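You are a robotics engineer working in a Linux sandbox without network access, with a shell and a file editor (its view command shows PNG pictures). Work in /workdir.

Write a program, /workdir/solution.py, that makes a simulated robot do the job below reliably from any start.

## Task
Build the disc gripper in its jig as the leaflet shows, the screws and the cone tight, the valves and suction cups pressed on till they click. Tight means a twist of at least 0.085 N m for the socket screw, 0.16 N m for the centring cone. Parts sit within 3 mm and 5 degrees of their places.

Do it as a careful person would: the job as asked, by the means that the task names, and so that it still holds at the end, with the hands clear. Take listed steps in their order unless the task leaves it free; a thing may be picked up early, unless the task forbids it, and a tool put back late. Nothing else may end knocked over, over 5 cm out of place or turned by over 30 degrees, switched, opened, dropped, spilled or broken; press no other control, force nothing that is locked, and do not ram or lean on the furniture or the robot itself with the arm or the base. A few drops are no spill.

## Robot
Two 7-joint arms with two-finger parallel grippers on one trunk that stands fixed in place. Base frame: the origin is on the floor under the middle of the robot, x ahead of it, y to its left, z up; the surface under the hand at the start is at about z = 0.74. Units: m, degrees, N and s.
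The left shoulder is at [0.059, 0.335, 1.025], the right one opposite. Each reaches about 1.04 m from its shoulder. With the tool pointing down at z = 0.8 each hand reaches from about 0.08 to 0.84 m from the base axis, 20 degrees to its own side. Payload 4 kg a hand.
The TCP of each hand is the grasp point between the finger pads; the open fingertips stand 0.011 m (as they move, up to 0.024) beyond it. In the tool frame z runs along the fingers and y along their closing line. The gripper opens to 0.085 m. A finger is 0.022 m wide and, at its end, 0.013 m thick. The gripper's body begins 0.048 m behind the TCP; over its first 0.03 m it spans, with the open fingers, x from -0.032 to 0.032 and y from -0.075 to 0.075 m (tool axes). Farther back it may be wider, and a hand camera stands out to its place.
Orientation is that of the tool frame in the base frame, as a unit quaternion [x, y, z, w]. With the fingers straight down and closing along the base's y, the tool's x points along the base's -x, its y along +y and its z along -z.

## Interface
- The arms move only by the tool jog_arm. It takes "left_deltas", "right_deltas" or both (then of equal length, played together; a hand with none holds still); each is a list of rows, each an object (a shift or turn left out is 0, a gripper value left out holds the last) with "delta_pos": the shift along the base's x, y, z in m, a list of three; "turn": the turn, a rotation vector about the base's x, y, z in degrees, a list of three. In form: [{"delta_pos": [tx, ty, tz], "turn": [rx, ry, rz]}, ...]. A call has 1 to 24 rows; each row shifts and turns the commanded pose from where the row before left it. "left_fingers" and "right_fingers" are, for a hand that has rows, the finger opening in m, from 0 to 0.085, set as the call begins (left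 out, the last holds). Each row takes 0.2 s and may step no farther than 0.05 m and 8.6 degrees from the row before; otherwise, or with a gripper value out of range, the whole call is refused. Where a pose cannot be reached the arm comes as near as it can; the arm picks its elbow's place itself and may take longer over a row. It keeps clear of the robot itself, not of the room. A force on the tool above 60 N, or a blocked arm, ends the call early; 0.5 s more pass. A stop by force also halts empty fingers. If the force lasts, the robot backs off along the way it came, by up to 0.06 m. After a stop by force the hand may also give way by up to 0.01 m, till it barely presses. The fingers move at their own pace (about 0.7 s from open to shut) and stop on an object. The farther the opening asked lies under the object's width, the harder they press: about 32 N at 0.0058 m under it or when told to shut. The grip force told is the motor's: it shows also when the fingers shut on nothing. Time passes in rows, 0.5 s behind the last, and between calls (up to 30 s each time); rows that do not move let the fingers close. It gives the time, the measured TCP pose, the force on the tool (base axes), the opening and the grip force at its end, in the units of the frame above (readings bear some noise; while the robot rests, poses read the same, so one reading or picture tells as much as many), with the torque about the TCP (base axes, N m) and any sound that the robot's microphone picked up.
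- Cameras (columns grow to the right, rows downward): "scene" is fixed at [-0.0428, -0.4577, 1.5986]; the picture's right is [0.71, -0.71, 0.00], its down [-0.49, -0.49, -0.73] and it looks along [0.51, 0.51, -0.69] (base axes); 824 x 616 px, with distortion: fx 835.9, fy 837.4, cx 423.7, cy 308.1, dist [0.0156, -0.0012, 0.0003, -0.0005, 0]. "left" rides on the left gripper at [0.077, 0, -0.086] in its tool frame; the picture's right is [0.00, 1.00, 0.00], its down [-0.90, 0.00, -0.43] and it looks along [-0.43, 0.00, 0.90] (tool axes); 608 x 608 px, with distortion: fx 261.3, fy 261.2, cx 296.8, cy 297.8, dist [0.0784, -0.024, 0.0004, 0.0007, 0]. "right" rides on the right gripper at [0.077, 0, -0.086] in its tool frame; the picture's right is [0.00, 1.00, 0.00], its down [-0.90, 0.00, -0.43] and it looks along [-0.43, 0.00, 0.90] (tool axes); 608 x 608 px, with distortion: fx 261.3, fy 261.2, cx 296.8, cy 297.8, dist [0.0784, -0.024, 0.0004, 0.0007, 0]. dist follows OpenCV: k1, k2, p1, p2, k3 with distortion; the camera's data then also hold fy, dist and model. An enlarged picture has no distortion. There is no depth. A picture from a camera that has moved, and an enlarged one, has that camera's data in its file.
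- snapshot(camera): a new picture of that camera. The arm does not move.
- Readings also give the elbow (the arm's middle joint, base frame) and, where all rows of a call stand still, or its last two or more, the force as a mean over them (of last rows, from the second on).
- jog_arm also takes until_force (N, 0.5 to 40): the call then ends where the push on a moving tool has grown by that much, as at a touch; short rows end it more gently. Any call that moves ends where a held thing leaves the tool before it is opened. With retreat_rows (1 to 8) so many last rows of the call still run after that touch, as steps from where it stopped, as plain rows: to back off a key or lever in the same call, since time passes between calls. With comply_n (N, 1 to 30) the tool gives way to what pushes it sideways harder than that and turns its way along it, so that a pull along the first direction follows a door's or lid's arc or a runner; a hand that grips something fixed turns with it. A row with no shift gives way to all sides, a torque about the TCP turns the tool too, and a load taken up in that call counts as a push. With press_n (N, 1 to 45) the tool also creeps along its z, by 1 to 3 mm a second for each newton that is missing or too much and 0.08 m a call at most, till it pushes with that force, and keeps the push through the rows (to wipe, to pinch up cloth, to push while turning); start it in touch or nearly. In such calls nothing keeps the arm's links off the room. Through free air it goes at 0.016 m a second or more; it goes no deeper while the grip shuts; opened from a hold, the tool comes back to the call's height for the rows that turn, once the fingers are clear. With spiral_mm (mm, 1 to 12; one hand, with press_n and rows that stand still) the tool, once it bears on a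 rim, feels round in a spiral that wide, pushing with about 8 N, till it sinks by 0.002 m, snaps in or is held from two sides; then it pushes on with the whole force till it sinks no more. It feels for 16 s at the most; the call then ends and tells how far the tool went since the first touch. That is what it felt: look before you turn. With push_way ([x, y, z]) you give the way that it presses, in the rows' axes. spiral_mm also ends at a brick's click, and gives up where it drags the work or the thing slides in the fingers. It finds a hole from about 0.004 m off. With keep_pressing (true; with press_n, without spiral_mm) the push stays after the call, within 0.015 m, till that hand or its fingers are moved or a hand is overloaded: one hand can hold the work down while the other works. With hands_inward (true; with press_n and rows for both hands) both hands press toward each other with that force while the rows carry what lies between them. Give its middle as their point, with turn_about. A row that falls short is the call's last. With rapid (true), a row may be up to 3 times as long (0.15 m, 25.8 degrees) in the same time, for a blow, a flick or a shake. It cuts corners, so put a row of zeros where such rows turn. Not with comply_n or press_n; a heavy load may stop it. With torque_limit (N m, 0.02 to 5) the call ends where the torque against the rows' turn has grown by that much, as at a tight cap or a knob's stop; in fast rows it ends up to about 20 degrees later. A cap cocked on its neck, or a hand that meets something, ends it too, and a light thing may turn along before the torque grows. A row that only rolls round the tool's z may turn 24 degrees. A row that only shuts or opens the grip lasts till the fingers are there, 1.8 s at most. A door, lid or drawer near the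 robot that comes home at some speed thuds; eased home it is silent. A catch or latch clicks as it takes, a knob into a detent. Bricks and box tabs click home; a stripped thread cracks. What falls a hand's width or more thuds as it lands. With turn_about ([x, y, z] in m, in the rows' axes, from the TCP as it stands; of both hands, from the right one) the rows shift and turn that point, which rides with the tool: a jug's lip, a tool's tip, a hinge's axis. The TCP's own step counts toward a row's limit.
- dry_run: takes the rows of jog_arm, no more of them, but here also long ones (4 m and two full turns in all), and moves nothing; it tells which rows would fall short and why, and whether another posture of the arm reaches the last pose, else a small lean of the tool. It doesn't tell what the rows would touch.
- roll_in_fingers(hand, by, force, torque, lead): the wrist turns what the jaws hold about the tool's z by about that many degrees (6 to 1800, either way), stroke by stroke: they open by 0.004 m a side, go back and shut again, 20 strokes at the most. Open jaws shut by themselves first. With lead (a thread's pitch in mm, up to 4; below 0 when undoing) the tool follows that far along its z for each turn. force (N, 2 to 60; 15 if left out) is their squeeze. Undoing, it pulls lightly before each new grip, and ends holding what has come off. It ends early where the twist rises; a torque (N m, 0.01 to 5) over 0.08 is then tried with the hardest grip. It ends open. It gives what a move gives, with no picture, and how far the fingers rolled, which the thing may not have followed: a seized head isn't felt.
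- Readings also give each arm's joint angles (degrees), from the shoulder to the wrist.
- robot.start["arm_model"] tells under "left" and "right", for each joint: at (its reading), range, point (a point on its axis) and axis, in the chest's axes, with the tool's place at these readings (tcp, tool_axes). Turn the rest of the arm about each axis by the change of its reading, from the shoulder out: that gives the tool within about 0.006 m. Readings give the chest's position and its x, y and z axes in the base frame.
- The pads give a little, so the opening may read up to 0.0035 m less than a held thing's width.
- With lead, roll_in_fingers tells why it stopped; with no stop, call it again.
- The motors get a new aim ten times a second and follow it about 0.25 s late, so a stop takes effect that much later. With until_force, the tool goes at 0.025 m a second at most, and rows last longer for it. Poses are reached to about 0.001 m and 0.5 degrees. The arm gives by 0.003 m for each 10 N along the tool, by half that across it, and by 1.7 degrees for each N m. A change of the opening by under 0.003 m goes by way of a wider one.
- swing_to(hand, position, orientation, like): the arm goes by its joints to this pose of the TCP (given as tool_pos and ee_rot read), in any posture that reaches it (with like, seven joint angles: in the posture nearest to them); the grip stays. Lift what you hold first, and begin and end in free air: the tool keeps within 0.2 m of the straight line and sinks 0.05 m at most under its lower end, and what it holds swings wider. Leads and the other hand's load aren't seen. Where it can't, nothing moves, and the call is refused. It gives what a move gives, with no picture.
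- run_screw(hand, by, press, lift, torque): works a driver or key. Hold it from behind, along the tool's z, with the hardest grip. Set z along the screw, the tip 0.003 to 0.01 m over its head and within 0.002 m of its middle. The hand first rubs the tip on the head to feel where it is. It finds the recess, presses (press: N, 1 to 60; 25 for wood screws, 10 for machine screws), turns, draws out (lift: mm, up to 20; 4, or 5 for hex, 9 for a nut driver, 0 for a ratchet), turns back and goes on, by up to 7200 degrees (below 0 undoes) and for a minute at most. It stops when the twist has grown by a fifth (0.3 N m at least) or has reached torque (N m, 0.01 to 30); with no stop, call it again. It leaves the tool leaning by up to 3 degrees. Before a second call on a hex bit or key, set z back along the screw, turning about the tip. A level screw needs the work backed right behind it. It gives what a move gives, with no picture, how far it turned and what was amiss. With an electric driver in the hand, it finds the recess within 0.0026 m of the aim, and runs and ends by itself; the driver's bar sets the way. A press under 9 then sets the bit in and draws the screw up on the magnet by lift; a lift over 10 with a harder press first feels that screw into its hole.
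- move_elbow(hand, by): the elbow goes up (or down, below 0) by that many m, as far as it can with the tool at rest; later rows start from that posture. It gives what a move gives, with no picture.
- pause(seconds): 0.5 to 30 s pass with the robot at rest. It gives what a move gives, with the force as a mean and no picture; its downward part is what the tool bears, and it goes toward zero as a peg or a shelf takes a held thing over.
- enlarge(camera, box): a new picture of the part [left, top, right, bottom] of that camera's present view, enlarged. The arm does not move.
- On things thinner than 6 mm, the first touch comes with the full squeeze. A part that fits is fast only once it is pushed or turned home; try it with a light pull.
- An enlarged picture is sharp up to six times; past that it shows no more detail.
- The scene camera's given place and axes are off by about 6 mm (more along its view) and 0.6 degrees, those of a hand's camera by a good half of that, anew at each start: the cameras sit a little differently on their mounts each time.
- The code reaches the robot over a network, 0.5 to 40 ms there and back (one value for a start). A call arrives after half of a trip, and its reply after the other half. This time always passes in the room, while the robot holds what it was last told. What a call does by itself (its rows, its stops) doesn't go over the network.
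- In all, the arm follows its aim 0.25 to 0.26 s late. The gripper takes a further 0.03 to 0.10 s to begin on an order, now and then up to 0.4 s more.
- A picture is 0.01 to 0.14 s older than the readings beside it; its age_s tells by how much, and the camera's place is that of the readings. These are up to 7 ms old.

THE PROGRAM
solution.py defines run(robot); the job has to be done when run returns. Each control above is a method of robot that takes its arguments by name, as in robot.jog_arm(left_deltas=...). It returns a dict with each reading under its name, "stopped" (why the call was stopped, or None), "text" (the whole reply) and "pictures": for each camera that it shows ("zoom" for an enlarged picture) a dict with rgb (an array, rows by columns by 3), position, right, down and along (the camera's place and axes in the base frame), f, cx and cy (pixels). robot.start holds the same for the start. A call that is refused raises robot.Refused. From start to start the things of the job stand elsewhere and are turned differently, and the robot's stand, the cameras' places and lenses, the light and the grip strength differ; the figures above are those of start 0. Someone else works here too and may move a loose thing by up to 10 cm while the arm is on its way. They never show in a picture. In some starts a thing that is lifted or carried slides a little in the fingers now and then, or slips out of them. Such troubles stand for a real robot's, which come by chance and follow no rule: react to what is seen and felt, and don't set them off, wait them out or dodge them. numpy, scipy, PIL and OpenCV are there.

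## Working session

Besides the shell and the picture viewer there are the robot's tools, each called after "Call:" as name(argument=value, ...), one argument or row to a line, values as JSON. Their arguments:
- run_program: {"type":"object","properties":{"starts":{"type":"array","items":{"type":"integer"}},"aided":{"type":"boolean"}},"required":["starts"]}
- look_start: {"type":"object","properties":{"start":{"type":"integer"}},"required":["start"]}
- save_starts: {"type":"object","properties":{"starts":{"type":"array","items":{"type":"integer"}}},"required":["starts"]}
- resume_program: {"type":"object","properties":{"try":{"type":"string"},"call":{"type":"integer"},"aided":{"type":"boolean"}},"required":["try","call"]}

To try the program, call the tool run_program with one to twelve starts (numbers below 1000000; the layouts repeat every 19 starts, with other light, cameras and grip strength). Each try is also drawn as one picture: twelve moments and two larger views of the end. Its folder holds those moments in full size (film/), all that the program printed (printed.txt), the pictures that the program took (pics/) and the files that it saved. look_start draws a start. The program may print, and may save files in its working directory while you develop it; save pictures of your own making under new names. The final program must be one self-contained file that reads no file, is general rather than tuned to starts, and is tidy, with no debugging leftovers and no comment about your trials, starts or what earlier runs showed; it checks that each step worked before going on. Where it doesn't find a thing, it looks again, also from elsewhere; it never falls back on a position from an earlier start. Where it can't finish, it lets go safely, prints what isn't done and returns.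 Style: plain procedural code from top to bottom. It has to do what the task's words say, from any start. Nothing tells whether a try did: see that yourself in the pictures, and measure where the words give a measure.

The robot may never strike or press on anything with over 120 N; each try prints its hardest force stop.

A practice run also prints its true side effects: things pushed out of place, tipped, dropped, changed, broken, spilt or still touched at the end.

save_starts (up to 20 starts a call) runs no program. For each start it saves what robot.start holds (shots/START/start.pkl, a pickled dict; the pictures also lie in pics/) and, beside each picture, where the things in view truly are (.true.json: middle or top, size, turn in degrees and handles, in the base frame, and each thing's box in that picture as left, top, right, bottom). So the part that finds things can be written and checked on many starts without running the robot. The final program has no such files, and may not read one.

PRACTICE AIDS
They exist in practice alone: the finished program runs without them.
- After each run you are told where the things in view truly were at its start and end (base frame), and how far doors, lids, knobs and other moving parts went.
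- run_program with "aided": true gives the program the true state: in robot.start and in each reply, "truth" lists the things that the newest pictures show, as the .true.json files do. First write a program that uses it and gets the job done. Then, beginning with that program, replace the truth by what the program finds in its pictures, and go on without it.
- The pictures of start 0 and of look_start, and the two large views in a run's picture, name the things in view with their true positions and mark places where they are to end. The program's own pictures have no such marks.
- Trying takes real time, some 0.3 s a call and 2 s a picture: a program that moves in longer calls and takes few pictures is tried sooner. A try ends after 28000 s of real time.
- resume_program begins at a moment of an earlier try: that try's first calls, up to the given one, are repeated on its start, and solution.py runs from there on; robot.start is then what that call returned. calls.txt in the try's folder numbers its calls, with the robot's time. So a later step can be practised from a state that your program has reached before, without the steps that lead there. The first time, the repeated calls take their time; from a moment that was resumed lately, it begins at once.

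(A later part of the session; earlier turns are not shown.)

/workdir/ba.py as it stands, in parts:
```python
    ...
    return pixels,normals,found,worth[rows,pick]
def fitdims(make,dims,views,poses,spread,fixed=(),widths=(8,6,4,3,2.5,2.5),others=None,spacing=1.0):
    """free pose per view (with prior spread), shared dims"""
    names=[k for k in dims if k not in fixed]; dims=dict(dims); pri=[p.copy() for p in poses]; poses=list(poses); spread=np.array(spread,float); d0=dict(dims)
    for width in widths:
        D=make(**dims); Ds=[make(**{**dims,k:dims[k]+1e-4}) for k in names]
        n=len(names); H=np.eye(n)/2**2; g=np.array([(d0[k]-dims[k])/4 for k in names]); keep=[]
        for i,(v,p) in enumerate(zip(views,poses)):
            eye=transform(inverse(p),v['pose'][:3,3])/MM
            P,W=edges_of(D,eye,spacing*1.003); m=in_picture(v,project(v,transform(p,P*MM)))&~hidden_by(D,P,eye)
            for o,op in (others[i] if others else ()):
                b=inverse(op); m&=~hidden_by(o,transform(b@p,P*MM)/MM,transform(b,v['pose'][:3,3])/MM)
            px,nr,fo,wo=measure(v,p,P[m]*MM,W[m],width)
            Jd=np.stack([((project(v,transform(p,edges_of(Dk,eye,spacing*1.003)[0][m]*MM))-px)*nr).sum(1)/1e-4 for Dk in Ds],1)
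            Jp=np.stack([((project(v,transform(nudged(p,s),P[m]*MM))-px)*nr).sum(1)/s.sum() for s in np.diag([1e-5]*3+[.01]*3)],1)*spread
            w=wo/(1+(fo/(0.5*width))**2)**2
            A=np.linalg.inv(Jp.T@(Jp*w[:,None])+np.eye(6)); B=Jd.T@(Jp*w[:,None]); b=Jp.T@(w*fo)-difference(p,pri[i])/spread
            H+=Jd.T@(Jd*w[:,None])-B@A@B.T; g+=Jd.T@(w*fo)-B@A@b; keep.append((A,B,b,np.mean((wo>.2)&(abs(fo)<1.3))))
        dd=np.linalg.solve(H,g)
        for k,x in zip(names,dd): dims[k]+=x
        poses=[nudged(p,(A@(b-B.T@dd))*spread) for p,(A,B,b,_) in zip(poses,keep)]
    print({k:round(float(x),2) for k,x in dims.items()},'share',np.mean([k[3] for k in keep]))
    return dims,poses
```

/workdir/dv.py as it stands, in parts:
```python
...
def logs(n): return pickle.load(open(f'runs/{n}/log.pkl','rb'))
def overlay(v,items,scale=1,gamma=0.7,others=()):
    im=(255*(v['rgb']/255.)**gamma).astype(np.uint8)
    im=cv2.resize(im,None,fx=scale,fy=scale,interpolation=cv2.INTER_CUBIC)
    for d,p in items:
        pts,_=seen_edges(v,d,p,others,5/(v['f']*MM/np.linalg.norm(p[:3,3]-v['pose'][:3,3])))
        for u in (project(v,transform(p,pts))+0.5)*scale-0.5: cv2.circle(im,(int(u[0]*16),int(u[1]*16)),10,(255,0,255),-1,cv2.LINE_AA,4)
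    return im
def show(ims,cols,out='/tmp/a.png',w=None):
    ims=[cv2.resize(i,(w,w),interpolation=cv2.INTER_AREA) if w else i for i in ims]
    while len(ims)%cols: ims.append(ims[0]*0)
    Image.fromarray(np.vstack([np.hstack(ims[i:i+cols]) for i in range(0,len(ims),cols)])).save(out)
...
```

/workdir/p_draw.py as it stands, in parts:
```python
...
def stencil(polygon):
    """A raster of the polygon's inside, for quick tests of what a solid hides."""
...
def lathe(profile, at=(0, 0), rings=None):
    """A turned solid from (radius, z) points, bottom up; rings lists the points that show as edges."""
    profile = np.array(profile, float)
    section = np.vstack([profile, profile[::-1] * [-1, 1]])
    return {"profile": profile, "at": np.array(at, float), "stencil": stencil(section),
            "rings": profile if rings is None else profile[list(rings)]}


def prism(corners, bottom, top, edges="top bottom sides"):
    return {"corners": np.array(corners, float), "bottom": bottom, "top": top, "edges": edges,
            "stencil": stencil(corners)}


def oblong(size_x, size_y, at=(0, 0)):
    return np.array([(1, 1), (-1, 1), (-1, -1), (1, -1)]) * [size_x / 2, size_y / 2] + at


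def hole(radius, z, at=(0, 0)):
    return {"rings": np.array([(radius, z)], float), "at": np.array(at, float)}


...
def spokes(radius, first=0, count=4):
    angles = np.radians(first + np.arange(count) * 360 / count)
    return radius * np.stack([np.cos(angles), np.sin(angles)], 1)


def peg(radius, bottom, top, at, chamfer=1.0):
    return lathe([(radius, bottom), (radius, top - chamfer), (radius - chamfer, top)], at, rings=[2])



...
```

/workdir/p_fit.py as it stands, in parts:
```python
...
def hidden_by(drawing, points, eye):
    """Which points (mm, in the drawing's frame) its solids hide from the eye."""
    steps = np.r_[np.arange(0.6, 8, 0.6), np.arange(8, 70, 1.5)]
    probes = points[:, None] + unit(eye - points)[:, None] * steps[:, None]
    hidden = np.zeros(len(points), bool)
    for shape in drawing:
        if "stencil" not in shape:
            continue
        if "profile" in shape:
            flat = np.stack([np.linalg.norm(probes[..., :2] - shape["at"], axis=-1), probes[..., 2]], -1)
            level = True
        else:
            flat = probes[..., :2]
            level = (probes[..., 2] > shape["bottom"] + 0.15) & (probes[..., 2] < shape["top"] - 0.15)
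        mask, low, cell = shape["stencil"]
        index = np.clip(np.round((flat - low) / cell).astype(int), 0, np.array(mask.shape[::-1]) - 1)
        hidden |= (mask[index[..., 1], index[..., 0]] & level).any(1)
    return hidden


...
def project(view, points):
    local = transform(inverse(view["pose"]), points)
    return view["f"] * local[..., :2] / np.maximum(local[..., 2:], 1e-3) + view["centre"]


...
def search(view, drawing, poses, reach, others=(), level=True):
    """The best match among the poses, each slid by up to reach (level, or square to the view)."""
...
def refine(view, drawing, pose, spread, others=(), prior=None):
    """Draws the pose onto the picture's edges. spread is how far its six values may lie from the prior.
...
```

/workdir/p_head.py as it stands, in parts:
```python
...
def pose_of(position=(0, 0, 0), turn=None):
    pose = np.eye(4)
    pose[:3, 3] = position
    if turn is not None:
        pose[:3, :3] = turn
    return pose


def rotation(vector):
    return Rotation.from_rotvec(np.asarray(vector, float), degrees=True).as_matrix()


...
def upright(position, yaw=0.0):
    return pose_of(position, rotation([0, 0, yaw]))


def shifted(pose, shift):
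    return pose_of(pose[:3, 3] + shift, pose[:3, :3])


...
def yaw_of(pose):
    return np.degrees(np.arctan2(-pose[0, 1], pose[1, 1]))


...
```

Call:
run_program(
  starts=[0,2,10,14,15,17],
  aided=true,
)

```text
start 0: the program ran to its end; ended at 107 s after 69 calls; force stops 0; side effects: none; picture: runs/011_start0/film.png
truly, at the start (base frame, m): wrist block middle [0.47, 0.121, 0.765], turned -127.0 degrees; cross plate middle [0.603, 0.336, 0.759], turned -65.0 degrees; coil spring middle [0.561, -0.187, 0.751], turned -10.0 degrees; coil spring middle [0.35, -0.256, 0.751], turned -157.0 degrees; coil spring middle [0.601, -0.078, 0.751], turned 79.0 degrees; coil spring middle [0.649, -0.153, 0.751], turned -12.0 degrees; socket screw middle [0.588, -0.17, 0.775], turned -90.0 degrees; socket screw middle [0.588, -0.21, 0.775], turned -90.0 degrees; centring cone middle [0.42, 0.384, 0.764], turned 123.0 degrees; red air valve middle [0.547, 0.186, 0.752], turned 161.0 degrees; red air valve middle [0.389, 0.22, 0.752], turned 163.0 degrees; red air valve middle [0.372, 0.478, 0.752], turned -36.0 degrees; red air valve middle [0.58, -0.004, 0.752], turned -48.0 degrees; suction cup middle [0.593, 0.197, 0.751], turned -33.0 degrees; suction cup middle [0.651, -0.09, 0.751], turned 74.0 degrees; suction cup middle [0.62, 0.037, 0.751], turned 99.0 degrees
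truly, at the end (base frame, m): wrist block middle [0.47, 0.121, 0.765], turned -127.0 degrees; cross plate middle [0.603, 0.336, 0.759], turned -65.0 degrees; coil spring middle [0.561, -0.187, 0.751], turned -10.0 degrees; coil spring middle [0.35, -0.256, 0.751], turned -157.0 degrees; coil spring middle [0.601, -0.078, 0.751], turned 79.0 degrees; coil spring middle [0.649, -0.153, 0.751], turned -12.0 degrees; socket screw middle [0.588, -0.17, 0.775], turned -90.0 degrees; socket screw middle [0.588, -0.21, 0.775], turned -90.0 degrees; centring cone middle [0.42, 0.384, 0.764], turned 123.0 degrees; red air valve middle [0.547, 0.186, 0.752], turned 161.0 degrees; red air valve middle [0.389, 0.22, 0.752], turned 163.0 degrees; red air valve middle [0.372, 0.478, 0.752], turned -36.0 degrees; red air valve middle [0.58, -0.004, 0.752], turned -48.0 degrees; suction cup middle [0.593, 0.197, 0.751], turned -33.0 degrees; suction cup middle [0.651, -0.09, 0.751], turned 74.0 degrees; suction cup middle [0.62, 0.037, 0.751], turned 99.0 degrees
True [-2.45  2.07  0.54 -0.06  0.    0.09]
True [-2.25  1.06  4.77  0.21  0.18  0.1 ]

start 2: the program ran to its end; ended at 153 s after 99 calls; force stops 0; side effects: none; picture: runs/011_start2/film.png
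truly, at the start (base frame, m): wrist block middle [0.379, 0.034, 0.765], turned 84.0 degrees; cross plate middle [0.471, 0.168, 0.759], turned 1.0 degrees; coil spring middle [0.342, -0.072, 0.751], turned -77.0 degrees; coil spring middle [0.626, -0.078, 0.751], turned -41.0 degrees; coil spring middle [0.587, -0.197, 0.751], turned 79.0 degrees; coil spring middle [0.44, -0.533, 0.751], turned -53.0 degrees; socket screw middle [0.588, -0.32, 0.775], turned -90.0 degrees; socket screw middle [0.588, -0.36, 0.775], turned -90.0 degrees; centring cone middle [0.351, -0.211, 0.764], turned -59.0 degrees; red air valve middle [0.532, -0.033, 0.752], turned 64.0 degrees; red air valve middle [0.368, 0.279, 0.752], turned -144.0 degrees; red air valve middle [0.516, -0.09, 0.752], turned -133.0 degrees; red air valve middle [0.445, -0.005, 0.752], turned 37.0 degrees; suction cup middle [0.444, -0.244, 0.751], turned 89.0 degrees; suction cup middle [0.39, -0.401, 0.751], turned -94.0 degrees; suction cup middle [0.607, -0.143, 0.751], turned 139.0 degrees
truly, at the end (base frame, m): wrist block middle [0.379, 0.034, 0.765], turned 84.0 degrees; cross plate middle [0.471, 0.168, 0.759], turned 1.0 degrees; coil spring middle [0.342, -0.072, 0.751], turned -77.0 degrees; coil spring middle [0.626, -0.078, 0.751], turned -41.0 degrees; coil spring middle [0.587, -0.197, 0.751], turned 79.0 degrees; coil spring middle [0.44, -0.533, 0.751], turned -53.0 degrees; socket screw middle [0.588, -0.32, 0.775], turned -90.0 degrees; socket screw middle [0.588, -0.36, 0.775], turned -90.0 degrees; centring cone middle [0.351, -0.211, 0.764], turned -59.0 degrees; red air valve middle [0.532, -0.033, 0.752], turned 64.0 degrees; red air valve middle [0.368, 0.279, 0.752], turned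 -144.0 degrees; red air valve middle [0.516, -0.09, 0.752], turned -133.0 degrees; red air valve middle [0.445, -0.005, 0.752], turned 37.0 degrees; suction cup middle [0.444, -0.244, 0.751], turned 89.0 degrees; suction cup middle [0.39, -0.401, 0.751], turned -94.0 degrees; suction cup middle [0.607, -0.143, 0.751], turned 139.0 degrees
True [ 0.56  0.23  0.91  0.01 -0.36 -0.11]
True [ 4.95  4.38 -1.87 -0.08 -0.24 -0.14]

start 10: the program ran to its end; ended at 126 s after 84 calls; force stops 0; side effects: none; picture: runs/011_start10/film.png
truly, at the start (base frame, m): wrist block middle [0.476, 0.162, 0.765], turned -93.0 degrees; cross plate middle [0.592, -0.03, 0.759], turned 10.0 degrees; coil spring middle [0.379, 0.167, 0.751], turned 126.0 degrees; coil spring middle [0.569, 0.106, 0.751], turned 91.0 degrees; coil spring middle [0.45, -0.183, 0.751], turned 14.0 degrees; coil spring middle [0.357, -0.048, 0.751], turned -161.0 degrees; socket screw middle [0.588, -0.17, 0.775], turned -90.0 degrees; socket screw middle [0.588, -0.21, 0.775], turned -90.0 degrees; centring cone middle [0.497, -0.145, 0.764], turned 86.0 degrees; red air valve middle [0.442, 0.311, 0.752], turned -28.0 degrees; red air valve middle [0.398, 0.005, 0.752], turned -98.0 degrees; red air valve middle [0.511, 0.254, 0.752], turned 5.0 degrees; red air valve middle [0.315, 0.116, 0.752], turned 109.0 degrees; suction cup middle [0.341, -0.169, 0.751], turned -125.0 degrees; suction cup middle [0.39, 0.089, 0.751], turned -171.0 degrees; suction cup middle [0.397, -0.174, 0.751], turned -63.0 degrees
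truly, at the end (base frame, m): wrist block middle [0.476, 0.162, 0.765], turned -93.0 degrees; cross plate middle [0.592, -0.03, 0.759], turned 10.0 degrees; coil spring middle [0.379, 0.167, 0.751], turned 126.0 degrees; coil spring middle [0.569, 0.106, 0.751], turned 91.0 degrees; coil spring middle [0.45, -0.183, 0.751], turned 14.0 degrees; coil spring middle [0.357, -0.048, 0.751], turned -161.0 degrees; socket screw middle [0.588, -0.17, 0.775], turned -90.0 degrees; socket screw middle [0.588, -0.21, 0.775], turned -90.0 degrees; centring cone middle [0.497, -0.145, 0.764], turned 86.0 degrees; red air valve middle [0.442, 0.311, 0.752], turned -28.0 degrees; red air valve middle [0.398, 0.005, 0.752], turned -98.0 degrees; red air valve middle [0.511, 0.254, 0.752], turned 5.0 degrees; red air valve middle [0.315, 0.116, 0.752], turned 109.0 degrees; suction cup middle [0.341, -0.169, 0.751], turned -125.0 degrees; suction cup middle [0.39, 0.089, 0.751], turned -171.0 degrees; suction cup middle [0.397, -0.174, 0.751], turned -63.0 degrees
True [ 0.51 -0.95  2.96  0.27 -0.   -0.35]
True [-0.25 -2.08 -4.39  0.04  0.   -0.09]

start 14: the program ran to its end; ended at 120 s after 79 calls; force stops 0; side effects: none; picture: runs/011_start14/film.png
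truly, at the start (base frame, m): wrist block middle [0.373, 0.036, 0.765], turned -178.0 degrees; cross plate middle [0.561, 0.185, 0.759], turned -15.0 degrees; coil spring middle [0.414, -0.478, 0.751], turned 75.0 degrees; coil spring middle [0.536, -0.075, 0.751], turned -63.0 degrees; coil spring middle [0.418, -0.388, 0.751], turned -145.0 degrees; coil spring middle [0.474, -0.444, 0.751], turned -32.0 degrees; socket screw middle [0.588, -0.27, 0.775], turned -90.0 degrees; socket screw middle [0.588, -0.31, 0.775], turned -90.0 degrees; centring cone middle [0.39, 0.226, 0.764], turned -78.0 degrees; red air valve middle [0.448, 0.061, 0.752], turned 106.0 degrees; red air valve middle [0.448, 0.226, 0.752], turned 161.0 degrees; red air valve middle [0.534, -0.162, 0.752], turned -29.0 degrees; red air valve middle [0.545, -0.03, 0.752], turned 47.0 degrees; suction cup middle [0.621, -0.106, 0.751], turned -97.0 degrees; suction cup middle [0.601, 0.059, 0.751], turned -102.0 degrees; suction cup middle [0.501, -0.003, 0.751], turned -119.0 degrees
truly, at the end (base frame, m): wrist block middle [0.373, 0.036, 0.765], turned -178.0 degrees; cross plate middle [0.561, 0.185, 0.759], turned -15.0 degrees; coil spring middle [0.414, -0.478, 0.751], turned 75.0 degrees; coil spring middle [0.536, -0.075, 0.751], turned -63.0 degrees; coil spring middle [0.418, -0.388, 0.751], turned -145.0 degrees; coil spring middle [0.474, -0.444, 0.751], turned -32.0 degrees; socket screw middle [0.588, -0.27, 0.775], turned -90.0 degrees; socket screw middle [0.588, -0.31, 0.775], turned -90.0 degrees; centring cone middle [0.39, 0.226, 0.764], turned -78.0 degrees; red air valve middle [0.448, 0.061, 0.752], turned 106.0 degrees; red air valve middle [0.448, 0.226,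 0.752], turned 161.0 degrees; red air valve middle [0.534, -0.162, 0.752], turned -29.0 degrees; red air valve middle [0.545, -0.03, 0.752], turned 47.0 degrees; suction cup middle [0.621, -0.106, 0.751], turned -97.0 degrees; suction cup middle [0.601, 0.059, 0.751], turned -102.0 degrees; suction cup middle [0.501, -0.003, 0.751], turned -119.0 degrees
True [ 0.66 -1.48 -0.83  0.16 -0.4  -0.04]
True [ 4.39  1.91  1.18 -0.   -0.03 -0.27]

start 15: the program ran to its end; ended at 105 s after 74 calls; force stops 0; side effects: none; picture: runs/011_start15/film.png
truly, at the start (base frame, m): wrist block middle [0.465, -0.112, 0.765], turned -146.0 degrees; cross plate middle [0.51, 0.237, 0.759], turned 58.0 degrees; coil spring middle [0.444, -0.298, 0.751], turned 110.0 degrees; coil spring middle [0.705, -0.211, 0.751], turned 41.0 degrees; coil spring middle [0.417, -0.213, 0.751], turned 151.0 degrees; coil spring middle [0.541, -0.462, 0.751], turned 148.0 degrees; socket screw middle [0.638, -0.22, 0.775], turned -90.0 degrees; socket screw middle [0.638, -0.26, 0.775], turned -90.0 degrees; centring cone middle [0.696, 0.048, 0.764], turned 7.0 degrees; red air valve middle [0.411, 0.106, 0.752], turned -153.0 degrees; red air valve middle [0.365, 0.272, 0.752], turned 6.0 degrees; red air valve middle [0.399, 0.389, 0.752], turned 51.0 degrees; red air valve middle [0.44, -0.033, 0.752], turned 10.0 degrees; suction cup middle [0.556, -0.234, 0.751], turned -26.0 degrees; suction cup middle [0.587, -0.163, 0.751], turned -156.0 degrees; suction cup middle [0.56, -0.417, 0.751], turned -17.0 degrees
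truly, at the end (base frame, m): wrist block middle [0.465, -0.112, 0.765], turned -146.0 degrees; cross plate middle [0.51, 0.237, 0.759], turned 58.0 degrees; coil spring middle [0.444, -0.298, 0.751], turned 110.0 degrees; coil spring middle [0.705, -0.211, 0.751], turned 41.0 degrees; coil spring middle [0.417, -0.213, 0.751], turned 151.0 degrees; coil spring middle [0.541, -0.462, 0.751], turned 148.0 degrees; socket screw middle [0.638, -0.22, 0.775], turned -90.0 degrees; socket screw middle [0.638, -0.26, 0.775], turned -90.0 degrees; centring cone middle [0.696, 0.048, 0.764], turned 7.0 degrees; red air valve middle [0.411, 0.106, 0.752], turned -153.0 degrees; red air valve middle [0.365, 0.272, 0.752], turned 6.0 degrees; red air valve middle [0.399, 0.389, 0.752], turned 51.0 degrees; red air valve middle [0.44, -0.033, 0.752], turned 10.0 degrees; suction cup middle [0.556, -0.234, 0.751], turned -26.0 degrees; suction cup middle [0.587, -0.163, 0.751], turned -156.0 degrees; suction cup middle [0.56, -0.417, 0.751], turned -17.0 degrees
True [-4.25 -0.3   6.    0.14 -0.13 -0.18]
True [ 0.46  0.67 -0.07 -0.04 -0.07  0.14]

start 17: the program ran to its end; ended at 121 s after 79 calls; force stops 0; side effects: none; picture: runs/011_start17/film.png
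truly, at the start (base frame, m): wrist block middle [0.392, 0.156, 0.765], turned -16.0 degrees; cross plate middle [0.536, 0.246, 0.759], turned -173.0 degrees; coil spring middle [0.402, 0.063, 0.751], turned -14.0 degrees; coil spring middle [0.469, -0.281, 0.751], turned 125.0 degrees; coil spring middle [0.471, -0.125, 0.751], turned 175.0 degrees; coil spring middle [0.585, -0.116, 0.751], turned 178.0 degrees; socket screw middle [0.638, -0.17, 0.775], turned -90.0 degrees; socket screw middle [0.638, -0.21, 0.775], turned -90.0 degrees; centring cone middle [0.481, 0.432, 0.764], turned 179.0 degrees; red air valve middle [0.636, 0.39, 0.752], turned -124.0 degrees; red air valve middle [0.563, 0.096, 0.752], turned 44.0 degrees; red air valve middle [0.612, 0.0, 0.752], turned -135.0 degrees; red air valve middle [0.642, 0.151, 0.752], turned 22.0 degrees; suction cup middle [0.5, 0.122, 0.751], turned -11.0 degrees; suction cup middle [0.418, -0.257, 0.751], turned 171.0 degrees; suction cup middle [0.467, -0.08, 0.751], turned 152.0 degrees
truly, at the end (base frame, m): wrist block middle [0.392, 0.156, 0.765], turned -16.0 degrees; cross plate middle [0.536, 0.246, 0.759], turned -173.0 degrees; coil spring middle [0.402, 0.063, 0.751], turned -14.0 degrees; coil spring middle [0.469, -0.281, 0.751], turned 125.0 degrees; coil spring middle [0.471, -0.125, 0.751], turned 175.0 degrees; coil spring middle [0.585, -0.116, 0.751], turned 178.0 degrees; socket screw middle [0.638, -0.17, 0.775], turned -90.0 degrees; socket screw middle [0.638, -0.21, 0.775], turned -90.0 degrees; centring cone middle [0.481, 0.432, 0.764], turned 179.0 degrees; red air valve middle [0.636, 0.39, 0.752], turned -124.0 degrees; red air valve middle [0.563, 0.096, 0.752],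 turned 44.0 degrees; red air valve middle [0.612, 0.0, 0.752], turned -135.0 degrees; red air valve middle [0.642, 0.151, 0.752], turned 22.0 degrees; suction cup middle [0.5, 0.122, 0.751], turned -11.0 degrees; suction cup middle [0.418, -0.257, 0.751], turned 171.0 degrees; suction cup middle [0.467, -0.08, 0.751], turned 152.0 degrees
True [-1.33 -1.47  3.2  -0.1   0.66 -0.12]
True [ 4.79 -0.08  0.01  0.11 -0.72 -0.25]
```

```bash
cd /workdir; cat > /tmp/parts.py <<'E'
exec(open('ba.py').read()); exec(open('p_arm.py').read())
import inspect
def VALVE(rb=6.7,zb=0.3,r=7.4,z1=10.3,z2=23.2,rt=6.7,zt=24): return [lathe([(rb,zb),(rb,z1-.3),(r,z1),(r,z2),(rt,zt)],rings=[0,2,4])]
def CUP(rs=8,zb=0.3,zs=9.5,r1=12.5,z1=13,r2=8.3,z2=16.3,r3=12.5,z3=21.3,ri=12,zt=22,rh=3.7,zh=16): return [lathe([(rs,zb),(rs,zs),(r1,z1),(r2,z2),(r3,z3),(ri,zt)],rings=[0,2,4]),hole(rh,zh)]
def CUPO(**k):
    D=CUP(**k); p=D[0]['profile']; D[0]['stencil']=stencil(np.vstack([p,[(k.get('rh',3.7),k.get('zh',16)-1),(-k.get('rh',3.7),k.get('zh',16)-1)],p[::-1]*[-1,1]])); return D
def CONE(rs=11,zb=0,z1=16,rk=18.3,z2=30,rc=17.5,z3=30.5,rt=5.5,zt=48): return [lathe([(rs,zb),(rs,z1),(rk,z1),(rk,z2),(rc,z3),(rt,zt)],rings=[0,2,4,5])]
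def BLOCK(r=28,z0=16,z1=38,pd=19,ph=50,pr=3,ch=1.3,hr=2.7): return [lathe([(r,z0),(r,z1)])]+[peg(pr,z1,ph,(0,s*pd),ch) for s in(-1,1)]+[hole(hr,z1,(s*pd,0)) for s in(-1,1)]
def SCREW(rs=3,z0=9,z1=16,r=5,z2=21.5,rt=4.6,zt=22,rh=3.2): return [lathe([(rs,z0),(rs,z1),(r,z1),(r,z2),(rt,zt)],rings=[2,4]),hole(rh,zt)]
def SPRING(r=6.9,z0=0.9,z1=21,ri=5.1,z2=21): return [lathe([(r,z0),(r,z1)]),hole(ri,z2)]
MK={'red air valve':VALVE,'suction cup':CUPO,'centring cone':CONE,'wrist block':BLOCK,'socket screw':SCREW,'coil spring':SPRING}
def defaults(f): return {k:p.default for k,p in inspect.signature(CUP if f is CUPO else f).parameters.items()}
def FINGERS(o): return [prism(oblong(22,7,(0,s*(o/2+3.5))),-13.7,23.5) for s in(-1,1)]+[prism(oblong(20,25,(0,s*(o/2+17))),-60,17) for s in(-1,1)]
ALL=[e for n in sorted(glob.glob('runs/011*')) for e in logs(n[5:])]
def crop(im,v,P,r,w=300):
    u=project(v,P); h=r*v['f']/np.linalg.norm(P-v['pose'][:3,3]); s=w/2/h
    return cv2.warpAffine(im,np.array([[s,0,w/2-s*u[0]],[0,s,w/2-s*u[1]]]),(w,w))
if __name__=='__main__':
  ims=[]
  for name,mk in MK.items():
    d=defaults(mk); D=mk(**d); VV=[];PP=[];OO=[];E=[e for e in ALL if e['tag'].endswith(name)][:30]
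    for e in E:
        v=e['view']; t=e['truth']; O=[(FINGERS(e['opening']*1e3),e['tool'])]
        J=upright([*t['centre'][:2],t['foot_top_z'][0]],t['yaw'])
        p=search(v,D,[J],0.004,O); p,sh=refine(v,D,p,[.002,.002,.0004,.1,.1,2],O); VV.append(v);PP.append(pose_of([*p[:2,3],J[2,3]],upright([0,0,0],yaw_of(p))[:3,:3]));OO.append(O)
    print(name,len(E)); d,P=fitdims(mk,d,VV,PP,[.002,.002,.0004,.1,.1,2 if 'block' in name else 1e-3],others=OO,spacing=.7,widths=(10,8,6,5,4,3,2.5))
    R=np.array([e['tool'][:3,:3].T@(p[:3,3]-[*e['truth']['centre'][:2],e['truth']['foot_top_z'][0]]) for e,p in zip(E,P)])*1e3; print('  off',R.mean(0),R.std(0))
    for i in(0,1): ims.append(crop(overlay(VV[i],[(mk(**d),P[i])],others=OO[i]),VV[i],np.array(E[i]['truth']['centre'])+[0,0,.003],E[i]['truth']['size'][0]*.55+.009,380))
    for v in VV: v.pop('slopes')
  show(ims,4)
E
python3 /tmp/parts.py
```

```text
red air valve 30
{'rb': 7.0, 'zb': 0.93, 'r': 7.53, 'z1': 10.95, 'z2': 23.2, 'rt': 6.76, 'zt': 24.39} share 0.8238001877194725
  off [-0.02  0.06 -0.  ] [0.68 0.53 0.62]
suction cup 18
{'rs': 7.89, 'zb': 1.09, 'zs': 9.5, 'r1': 12.39, 'z1': 13.46, 'r2': 8.3, 'z2': 16.3, 'r3': 12.72, 'z3': 22.53, 'ri': 12.0, 'zt': 22.0, 'rh': 4.16, 'zh': 17.5} share 0.6678112698468531
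  off [ 0.63  0.39 -0.01] [1.11 0.52 0.93]
centring cone 10
{'rs': 11.58, 'zb': -0.1, 'z1': 15.7, 'rk': 18.99, 'z2': 30.0, 'rc': 18.38, 'z3': 29.2, 'rt': 5.51, 'zt': 47.24} share 0.7149278330432589
  off [-1.26 -0.19  0.01] [0.42 0.57 0.75]
wrist block 8
{'r': 28.2, 'z0': 17.67, 'z1': 38.01, 'pd': 19.16, 'ph': 50.49, 'pr': 2.99, 'ch': 1.08, 'hr': 2.94} share 0.9265812725882971
  off [-0.14 -0.03 -0.01] [0.84 0.63 0.98]
socket screw 10
{'rs': 3.05, 'z0': 9.0, 'z1': 15.77, 'r': 4.88, 'z2': 21.5, 'rt': 4.64, 'zt': 21.79, 'rh': 3.28} share 0.8172938530734634
  off [-0.1   0.22  0.  ] [0.69 0.36 0.43]
coil spring 30
{'r': 6.6, 'z0': 1.69, 'z1': 21.46, 'ri': 5.11, 'z2': 21.82} share 0.508012308257555
  off [ 0.35 -0.1  -0.  ] [0.84 0.75 0.65]
```

View /tmp/a.png

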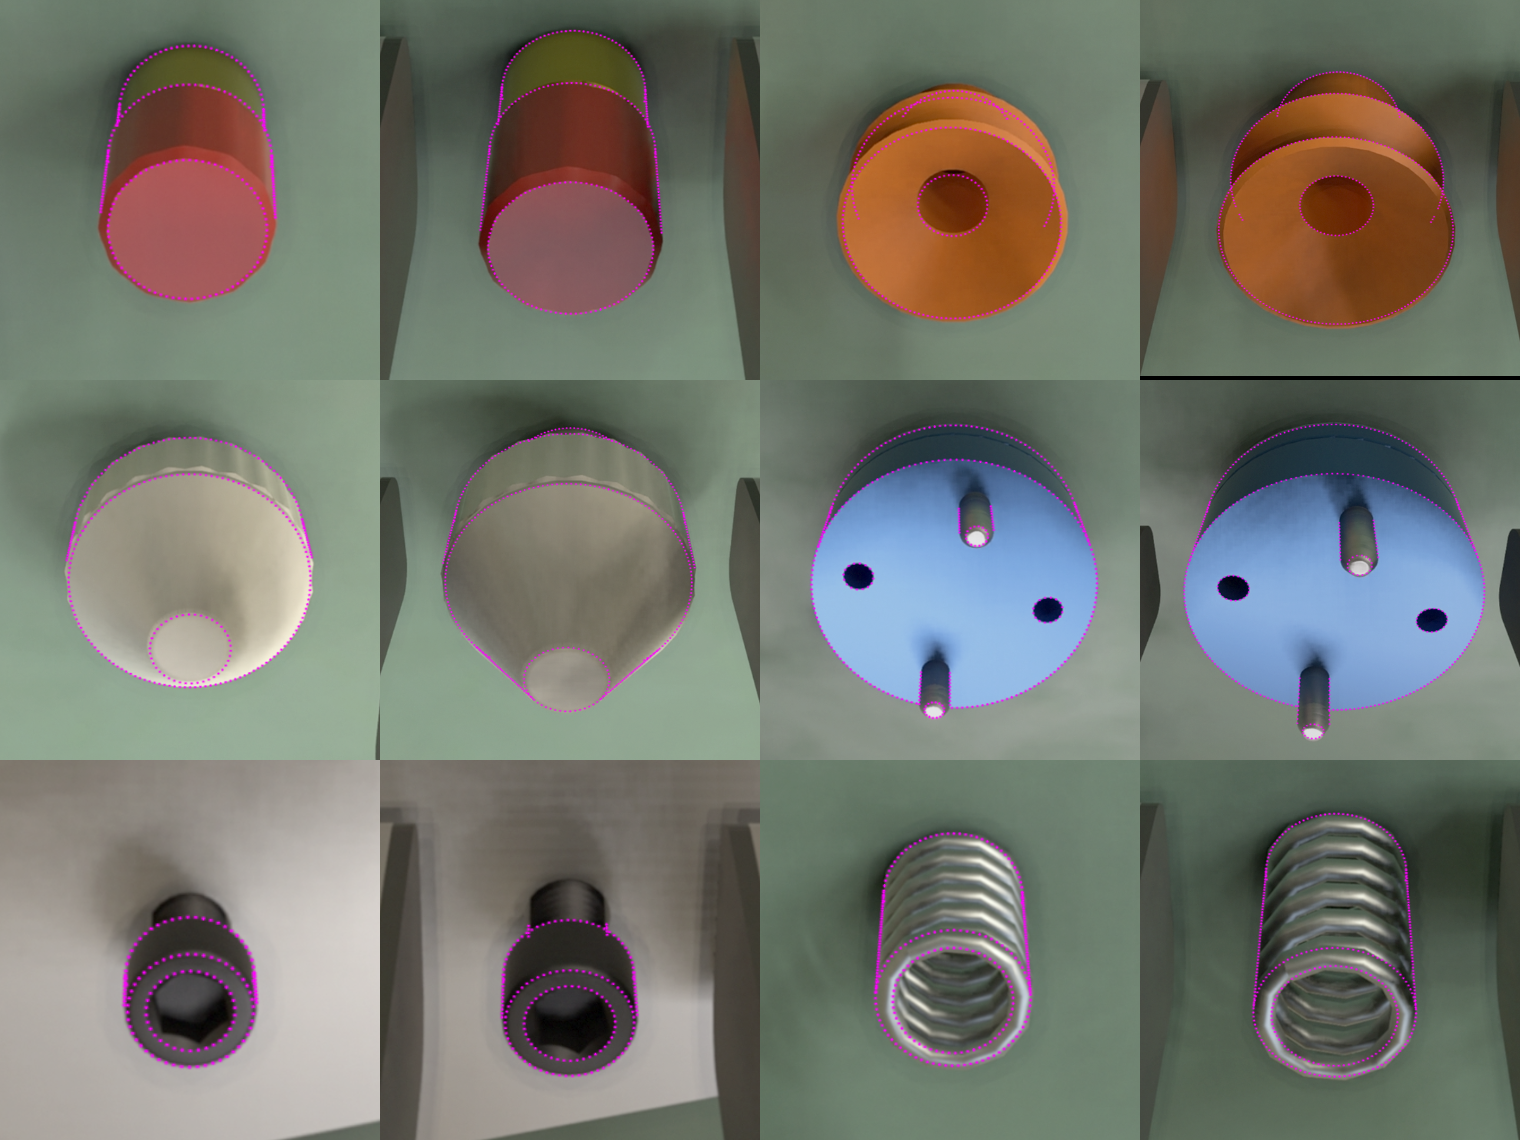

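```bash
cd /workdir; sed -i 's/steps = np.r_\[np.arange(0.6, 8, 0.6), np.arange(8, 70, 1.5)\]/steps = np.r_[np.arange(0.6, 14, 0.6), np.arange(14, 70, 1.5)]/' p_fit.py
sed -i 's/others=None,spacing=1.0):/others=None,spacing=1.0,priors=None):/; s/pri=\[p.copy() for p in poses\]/pri=priors or [p.copy() for p in poses]/' ba.py
cat > /tmp/p2.py <<'E'
__name__='x'
exec(open('/tmp/parts.py').read())
def CUP(rs=7.9,zb=0.5,zs=9.5,r1=12.4,z1=13,r2=8.3,z2=16.3,r3=12.5,z3=21.7,rh=4,zh=17): return [lathe([(rs,zb),(rs,zs),(r1,z1),(r2,z2),(r3,z3),(r3-.3,z3+.5),(rh+1,zh-.3)],rings=[0,2,4]),hole(rh,zh)]
def CONE(rs=11,zb=0,z1=16,rk=18.5,z2=30,rc=17.8,z3=30.3,rt=5.9,zt=47.7): return [lathe([(rs,zb),(rs,z1),(rk,z1),(rk,z2),(rc,z3),(rt,zt)],rings=[2,4,5])]
MK['suction cup']=CUP; MK['centring cone']=CONE
ims=[]
for name,mk in MK.items():
    d=defaults(mk); E=[e for e in ALL if e['tag'].endswith(name)][:36]
    VV=[e['view'] for e in E]; OO=[[(FINGERS(e['opening']*1e3),e['tool'])] for e in E]; JJ=[upright([*e['truth']['centre'][:2],e['truth']['foot_top_z'][0]],e['truth']['yaw']) for e in E]
    sp=[.0007,.0007,.0005,.1,.1,1 if 'block' in name else 1e-3]
    for it in range(2):
        D=mk(**d); PP=[refine(v,D,search(v,D,[J],0.003,O),[.002,.002]+sp[2:],O,J)[0] for v,J,O in zip(VV,JJ,OO)]
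        d,P=fitdims(mk,d,VV,PP,sp,others=OO,spacing=.8,widths=(8,5,4,3,2.5),priors=JJ)
    R=np.array([e['tool'][:3,:3].T@(p[:3,3]-J[:3,3]) for e,p,J in zip(E,P,JJ)])*1e3; print(name,'  off',R.mean(0),R.std(0))
    D=mk(**d); Q=[refine(v,D,p,[.003,.003,.003]+sp[3:],O) for v,p,O in zip(VV,P,OO)]
    R=np.array([e['tool'][:3,:3].T@(p[0][:3,3]-J[:3,3]) for e,p,J in zip(E,Q,JJ)])*1e3; print('  free z: hover',R[::2].mean(0),R[::2].std(0),'pre',R[1::2].mean(0),R[1::2].std(0),'minshare',min(q[1] for q in Q))
    for v in VV: v.pop('slopes')
E
python3 /tmp/p2.py; python3 - <<'E'
exec(open('dv.py').read())
A=[e for n in sorted(glob.glob('runs/011*')) for e in logs(n[5:])]
g=lambda e:(255*(e['view']['rgb']/255.)**.6).astype(np.uint8)
K=[e for e in A if e['tag']=='key']; J=[e for e in A if e['tag']=='jig']; print(len(K),len(J))
show([g(e) for e in K[:3]+[J[0],J[8],J[20]]],3,w=500)
E
```

```text
{'rb': 6.99, 'zb': 1.03, 'r': 7.52, 'z1': 10.9, 'z2': 23.2, 'rt': 6.75, 'zt': 24.44} share 0.8061865599970266
{'rb': 7.0, 'zb': 0.99, 'r': 7.53, 'z1': 11.16, 'z2': 23.2, 'rt': 6.76, 'zt': 24.43} share 0.8552669444280901
red air valve   off [0.03 0.06 0.  ] [0.67 0.53 0.66]
  free z: hover [-0.11 -0.1   0.35] [0.68 0.47 1.09] pre [ 0.05  0.22 -0.07] [0.79 0.54 0.8 ] minshare 0.8076923076923077
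{'rs': 7.95, 'zb': 0.25, 'zs': 9.5, 'r1': 12.48, 'z1': 12.71, 'r2': 8.3, 'z2': 16.3, 'r3': 12.73, 'z3': 21.74, 'rh': 4.18, 'zh': 16.79} share 0.6798634226219401
{'rs': 7.98, 'zb': -0.05, 'zs': 9.5, 'r1': 12.54, 'z1': 12.45, 'r2': 8.3, 'z2': 16.3, 'r3': 13.02, 'z3': 21.92, 'rh': 4.2, 'zh': 16.55} share 0.8245862017635703
suction cup   off [-0.06  0.38  0.  ] [0.92 0.51 0.52]
  free z: hover [ 0.01  0.45 -0.47] [0.69 0.52 0.9 ] pre [ 0.3   0.32 -0.32] [1.15 0.5  0.54] minshare 0.952
{'rs': 11.0, 'zb': 0.0, 'z1': 17.36, 'rk': 18.78, 'z2': 30.0, 'rc': 18.13, 'z3': 30.69, 'rt': 5.79, 'zt': 48.04} share 0.7184937722850278
{'rs': 11.0, 'zb': 0.0, 'z1': 17.83, 'rk': 18.78, 'z2': 30.0, 'rc': 18.16, 'z3': 31.09, 'rt': 5.47, 'zt': 48.55} share 0.7818557799688516
centring cone   off [-0.06 -0.13 -0.01] [0.39 0.53 0.64]
  free z: hover [-0.16  0.02 -0.04] [0.37 0.51 0.82] pre [-0.   -0.28  0.08] [0.41 0.51 0.5 ] minshare 0.7840172786177105
{'r': 28.17, 'z0': 17.76, 'z1': 38.11, 'pd': 19.15, 'ph': 50.57, 'pr': 2.99, 'ch': 1.08, 'hr': 2.94} share 0.9210613387390139
{'r': 28.16, 'z0': 17.9, 'z1': 38.2, 'pd': 19.13, 'ph': 50.65, 'pr': 2.99, 'ch': 1.07, 'hr': 2.93} share 0.9237268523572243
wrist block   off [-0.01 -0.03 -0.  ] [0.84 0.63 0.99]
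  free z: hover [-0.1  -0.17 -0.01] [0.87 0.7  0.89] pre [0.03 0.11 0.01] [0.82 0.52 1.08] minshare 0.8727272727272727
{'rs': 3.05, 'z0': 9.0, 'z1': 15.87, 'r': 4.88, 'z2': 21.5, 'rt': 4.62, 'zt': 21.91, 'rh': 3.28} share 0.8231382868937048
{'rs': 3.05, 'z0': 9.0, 'z1': 15.86, 'r': 4.88, 'z2': 21.5, 'rt': 4.63, 'zt': 21.89, 'rh': 3.28} share 0.8181052631578947
socket screw   off [-0.04  0.22  0.  ] [0.66 0.36 0.46]
  free z: hover [-0.38  0.26  0.08] [0.71 0.23 0.67] pre [0.2  0.17 0.11] [0.72 0.44 0.73] minshare 0.8181818181818182
{'r': 6.71, 'z0': 1.27, 'z1': 21.16, 'ri': 5.12, 'z2': 21.4} share 0.46994849879465267
{'r': 6.58, 'z0': 1.52, 'z1': 21.34, 'ri': 5.12, 'z2': 21.67} share 0.5280372988961836
coil spring   off [ 0.04  0.02 -0.  ] [0.65 0.67 0.53]
  free z: hover [-0.82 -0.05  1.63] [1.02 0.7  1.56] pre [-0.19  0.04  0.19] [0.68 0.55 0.81] minshare 0.5096774193548387
18 36
```

View /tmp/a.png

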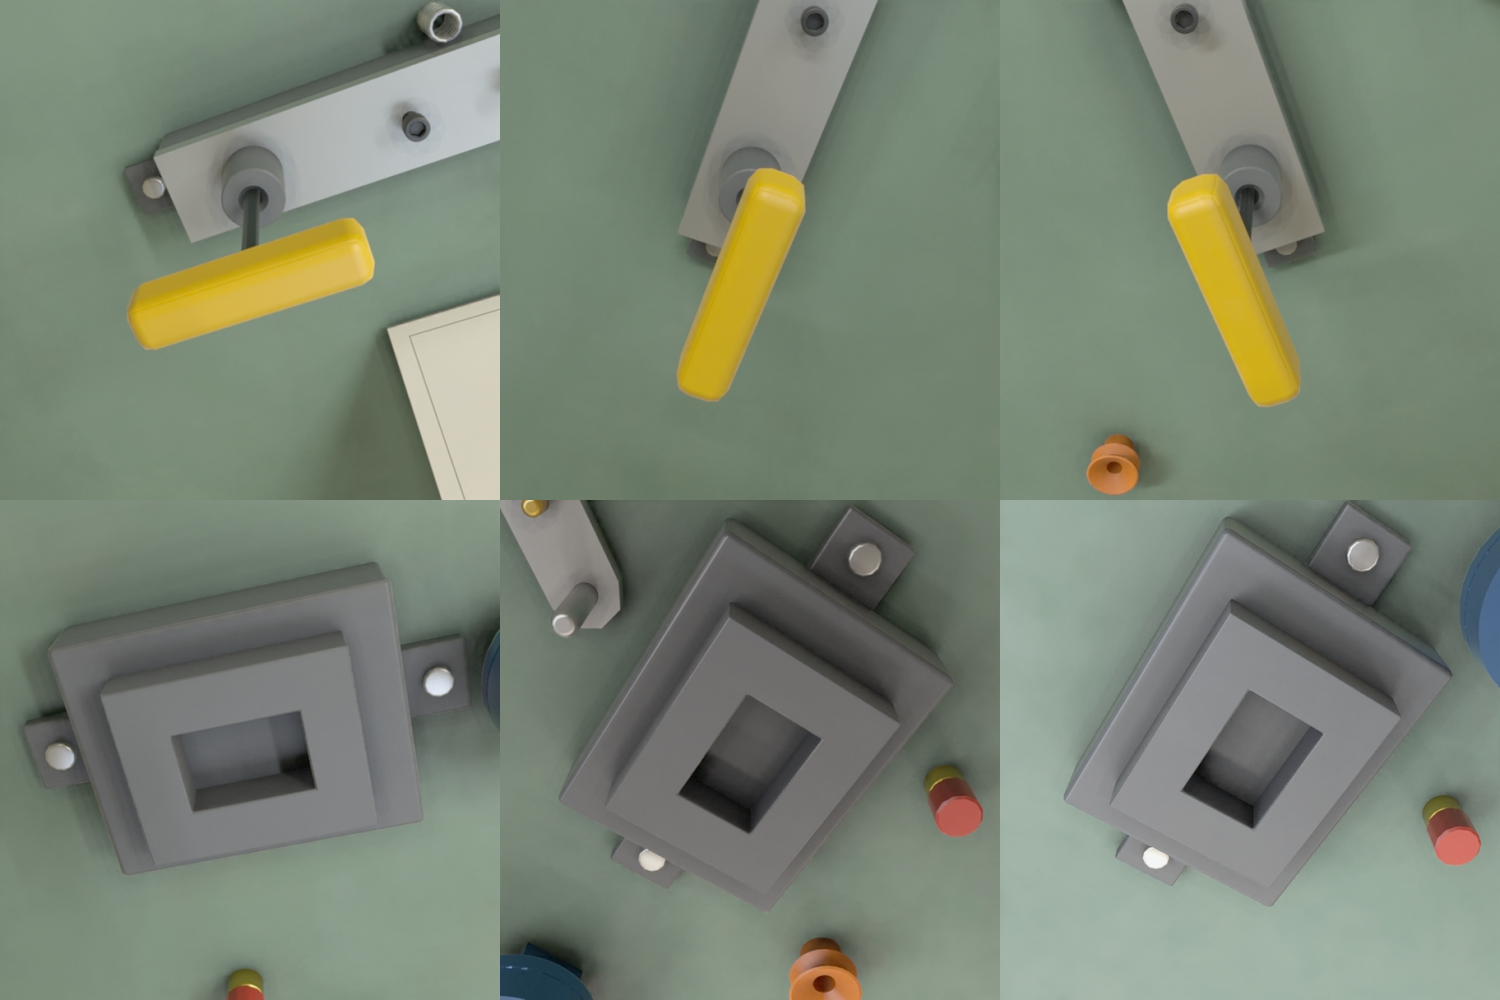

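```bash
cd /workdir; cat > p_parts.py <<'E'


BLOCK = ([lathe([(28.05, 17.8), (28.05, 38)]), prism(oblong(37, 25), 0, 16, "")]
         + [peg(3, 38, 50.4, at, 1.07) for at in spokes(19.05, 90, 2)] + [hole(2.93, 38, at) for at in spokes(19.05, 0, 2)])
PLATE_OUTLINE = [rotation([0, 0, 45 + 90 * quarter])[:2, :2] @ corner for quarter in range(4)
                 for corner in [(24.05, -24.05), (32, -11.05), (74, -11.05), (81.8, -7.8), (85, 0), (81.8, 7.8),
                                (74, 11.05), (32, 11.05)]]
PLATE = ([prism(PLATE_OUTLINE, 0, 8, "top"), peg(3.45, 8, 21.8, (0, 0), 0.5)] + [hole(3.27, 8, at) for at in spokes(19)]
         + [peg(2.93, 8, 17.5, at, 0.7) for at in spokes(45, 45)] + [peg(3.95, 8, 38.4, at) for at in spokes(74, 45)])
SCREW = [lathe([(3.05, 0), (3.05, 15.86), (4.88, 15.86), (4.88, 21.5), (4.63, 21.9)], rings=[2, 4]), hole(3.28, 21.9)]
CONE = [lathe([(11, 0), (11, 17.8), (18.78, 17.8), (18.78, 30), (18.16, 31.1), (5.47, 48.55)], rings=[2, 4, 5])]
VALVE = [lathe([(7, 1), (7, 10.85), (7.53, 11.15), (7.53, 23.2), (6.76, 24.4)], rings=[0, 2, 4])]
SPRING = [lathe([(6.6, 1.5), (6.6, 21.35)]), hole(5.12, 21.65)]
CUP = [lathe([(8, 0), (8, 9.5), (12.53, 12.5), (8.3, 16.3), (13, 21.95), (12.7, 22.4), (5.2, 16.25)], rings=[0, 2, 4]),
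       hole(4.2, 16.55)]
E
cat > /tmp/p3.py <<'E'
__name__='x'
exec(open('/tmp/parts.py').read()); exec(open('p_parts.py').read())
DD={'red air valve':VALVE,'suction cup':CUP,'centring cone':CONE,'wrist block':BLOCK,'socket screw':SCREW}
for n in sorted(glob.glob('runs/011*')):
  for h in('left','right'):
    out=[]
    for e in logs(n[5:]):
        if e['h']!=h or 'truth' not in e or e['truth']['name'] not in DD: continue
        t=e['truth']; D=DD[t['name']]; v=e['view']; O=[(FINGERS(e['opening']*1e3),e['tool'])]; J=upright([*t['centre'][:2],t['foot_top_z'][0]],t['yaw']+(90 if 0 else 0))
        sp=[.003,.003,.003,.1,.1,1]
        p,sh=max((refine(v,D,search(v,D,[shifted(J,[0,0,z])],0.003,O),sp,O,J) for z in(-.001,.001)),key=lambda a:a[1])
        d=(p[:3,3]-J[:3,3])*1e3; out.append(f"{t['name'].split()[-1][:3]} {d[0]:.1f} {d[1]:.1f} {d[2]:.1f}")
    print(n[9:],h,' | '.join(out))
E
python3 /tmp/p3.py
```

```text
start0 left con 0.3 -0.0 0.6 | con 0.3 -0.0 0.3 | val -1.6 -0.4 0.8 | val -1.5 -0.2 0.5 | val -0.3 -0.6 1.6 | val 0.3 -1.5 1.4 | cup -0.8 0.3 1.8 | cup -0.6 0.8 1.2
start0 right val 0.9 0.2 -1.5 | val 1.1 -0.3 -0.8
start10 left blo -0.4 0.7 0.0 | blo -0.2 0.6 0.4 | val 0.0 -0.5 -0.4 | val -0.4 0.2 0.2 | val 0.1 1.0 0.3 | val 0.4 0.8 0.5 | val 0.3 0.7 0.5 | val -0.6 0.5 0.7
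start10 right scr 1.7 -0.4 -1.0 | scr 1.2 -0.4 -0.5 | con 0.3 0.3 -1.1 | con 0.2 -0.1 -0.6
start14 left blo 0.1 -1.0 0.9 | blo -0.5 -0.6 1.8 | con -0.4 -0.1 1.3 | con -0.8 -0.7 0.4 | val 0.3 -0.2 1.3 | val -0.7 -0.2 1.4 | cup -0.8 0.3 2.1 | cup -2.0 0.5 0.9
start14 right scr -0.3 0.3 -0.0 | scr -0.3 0.9 0.9 | cup -1.0 0.8 1.0 | cup -2.1 0.3 -0.1
start15 left val -0.6 -0.8 -1.4 | val -0.8 0.5 0.0 | val 1.0 -0.5 -1.7 | val 0.4 0.5 -0.8 | val 0.1 0.1 -2.1 | val -0.3 0.1 -0.3
start15 right scr 0.5 0.5 -0.5 | scr 0.0 0.4 -1.3 | cup 0.4 -0.1 -0.6 | cup 0.6 -0.8 -0.8 | cup 0.1 0.9 -0.6 | cup 1.3 0.1 0.6
start17 left blo 0.3 -0.6 -0.0 | blo 0.4 0.2 -1.1 | con 1.2 0.1 -0.9 | con 0.9 -0.6 -0.8 | val 1.2 0.1 -1.3 | val 0.7 0.5 -1.4 | val 0.3 0.2 -0.5 | val 0.7 1.3 -0.3
start17 right scr 0.1 0.2 1.0 | scr -0.7 -0.4 -0.2 | cup 0.6 -0.8 -0.0 | cup 1.0 -0.6 0.6
start2 left blo -1.7 0.7 2.2 | blo -1.8 0.8 1.3 | val -0.0 -0.5 -0.5 | val -0.3 -0.4 0.6
start2 right scr 0.6 0.1 -0.4 | scr -0.3 0.6 0.2 | con 0.1 0.7 -0.1 | con 0.1 0.4 0.2 | val -0.0 -0.0 0.3 | val -0.3 0.8 0.1 | val 0.7 0.2 0.1 | val 0.3 0.8 -0.3 | cup 0.6 0.1 1.1 | cup -0.2 0.2 0.6 | cup 0.4 1.5 0.5 | cup 0.0 1.3 0.1 | cup 0.8 0.6 0.4 | cup -0.6 0.9 0.6
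```

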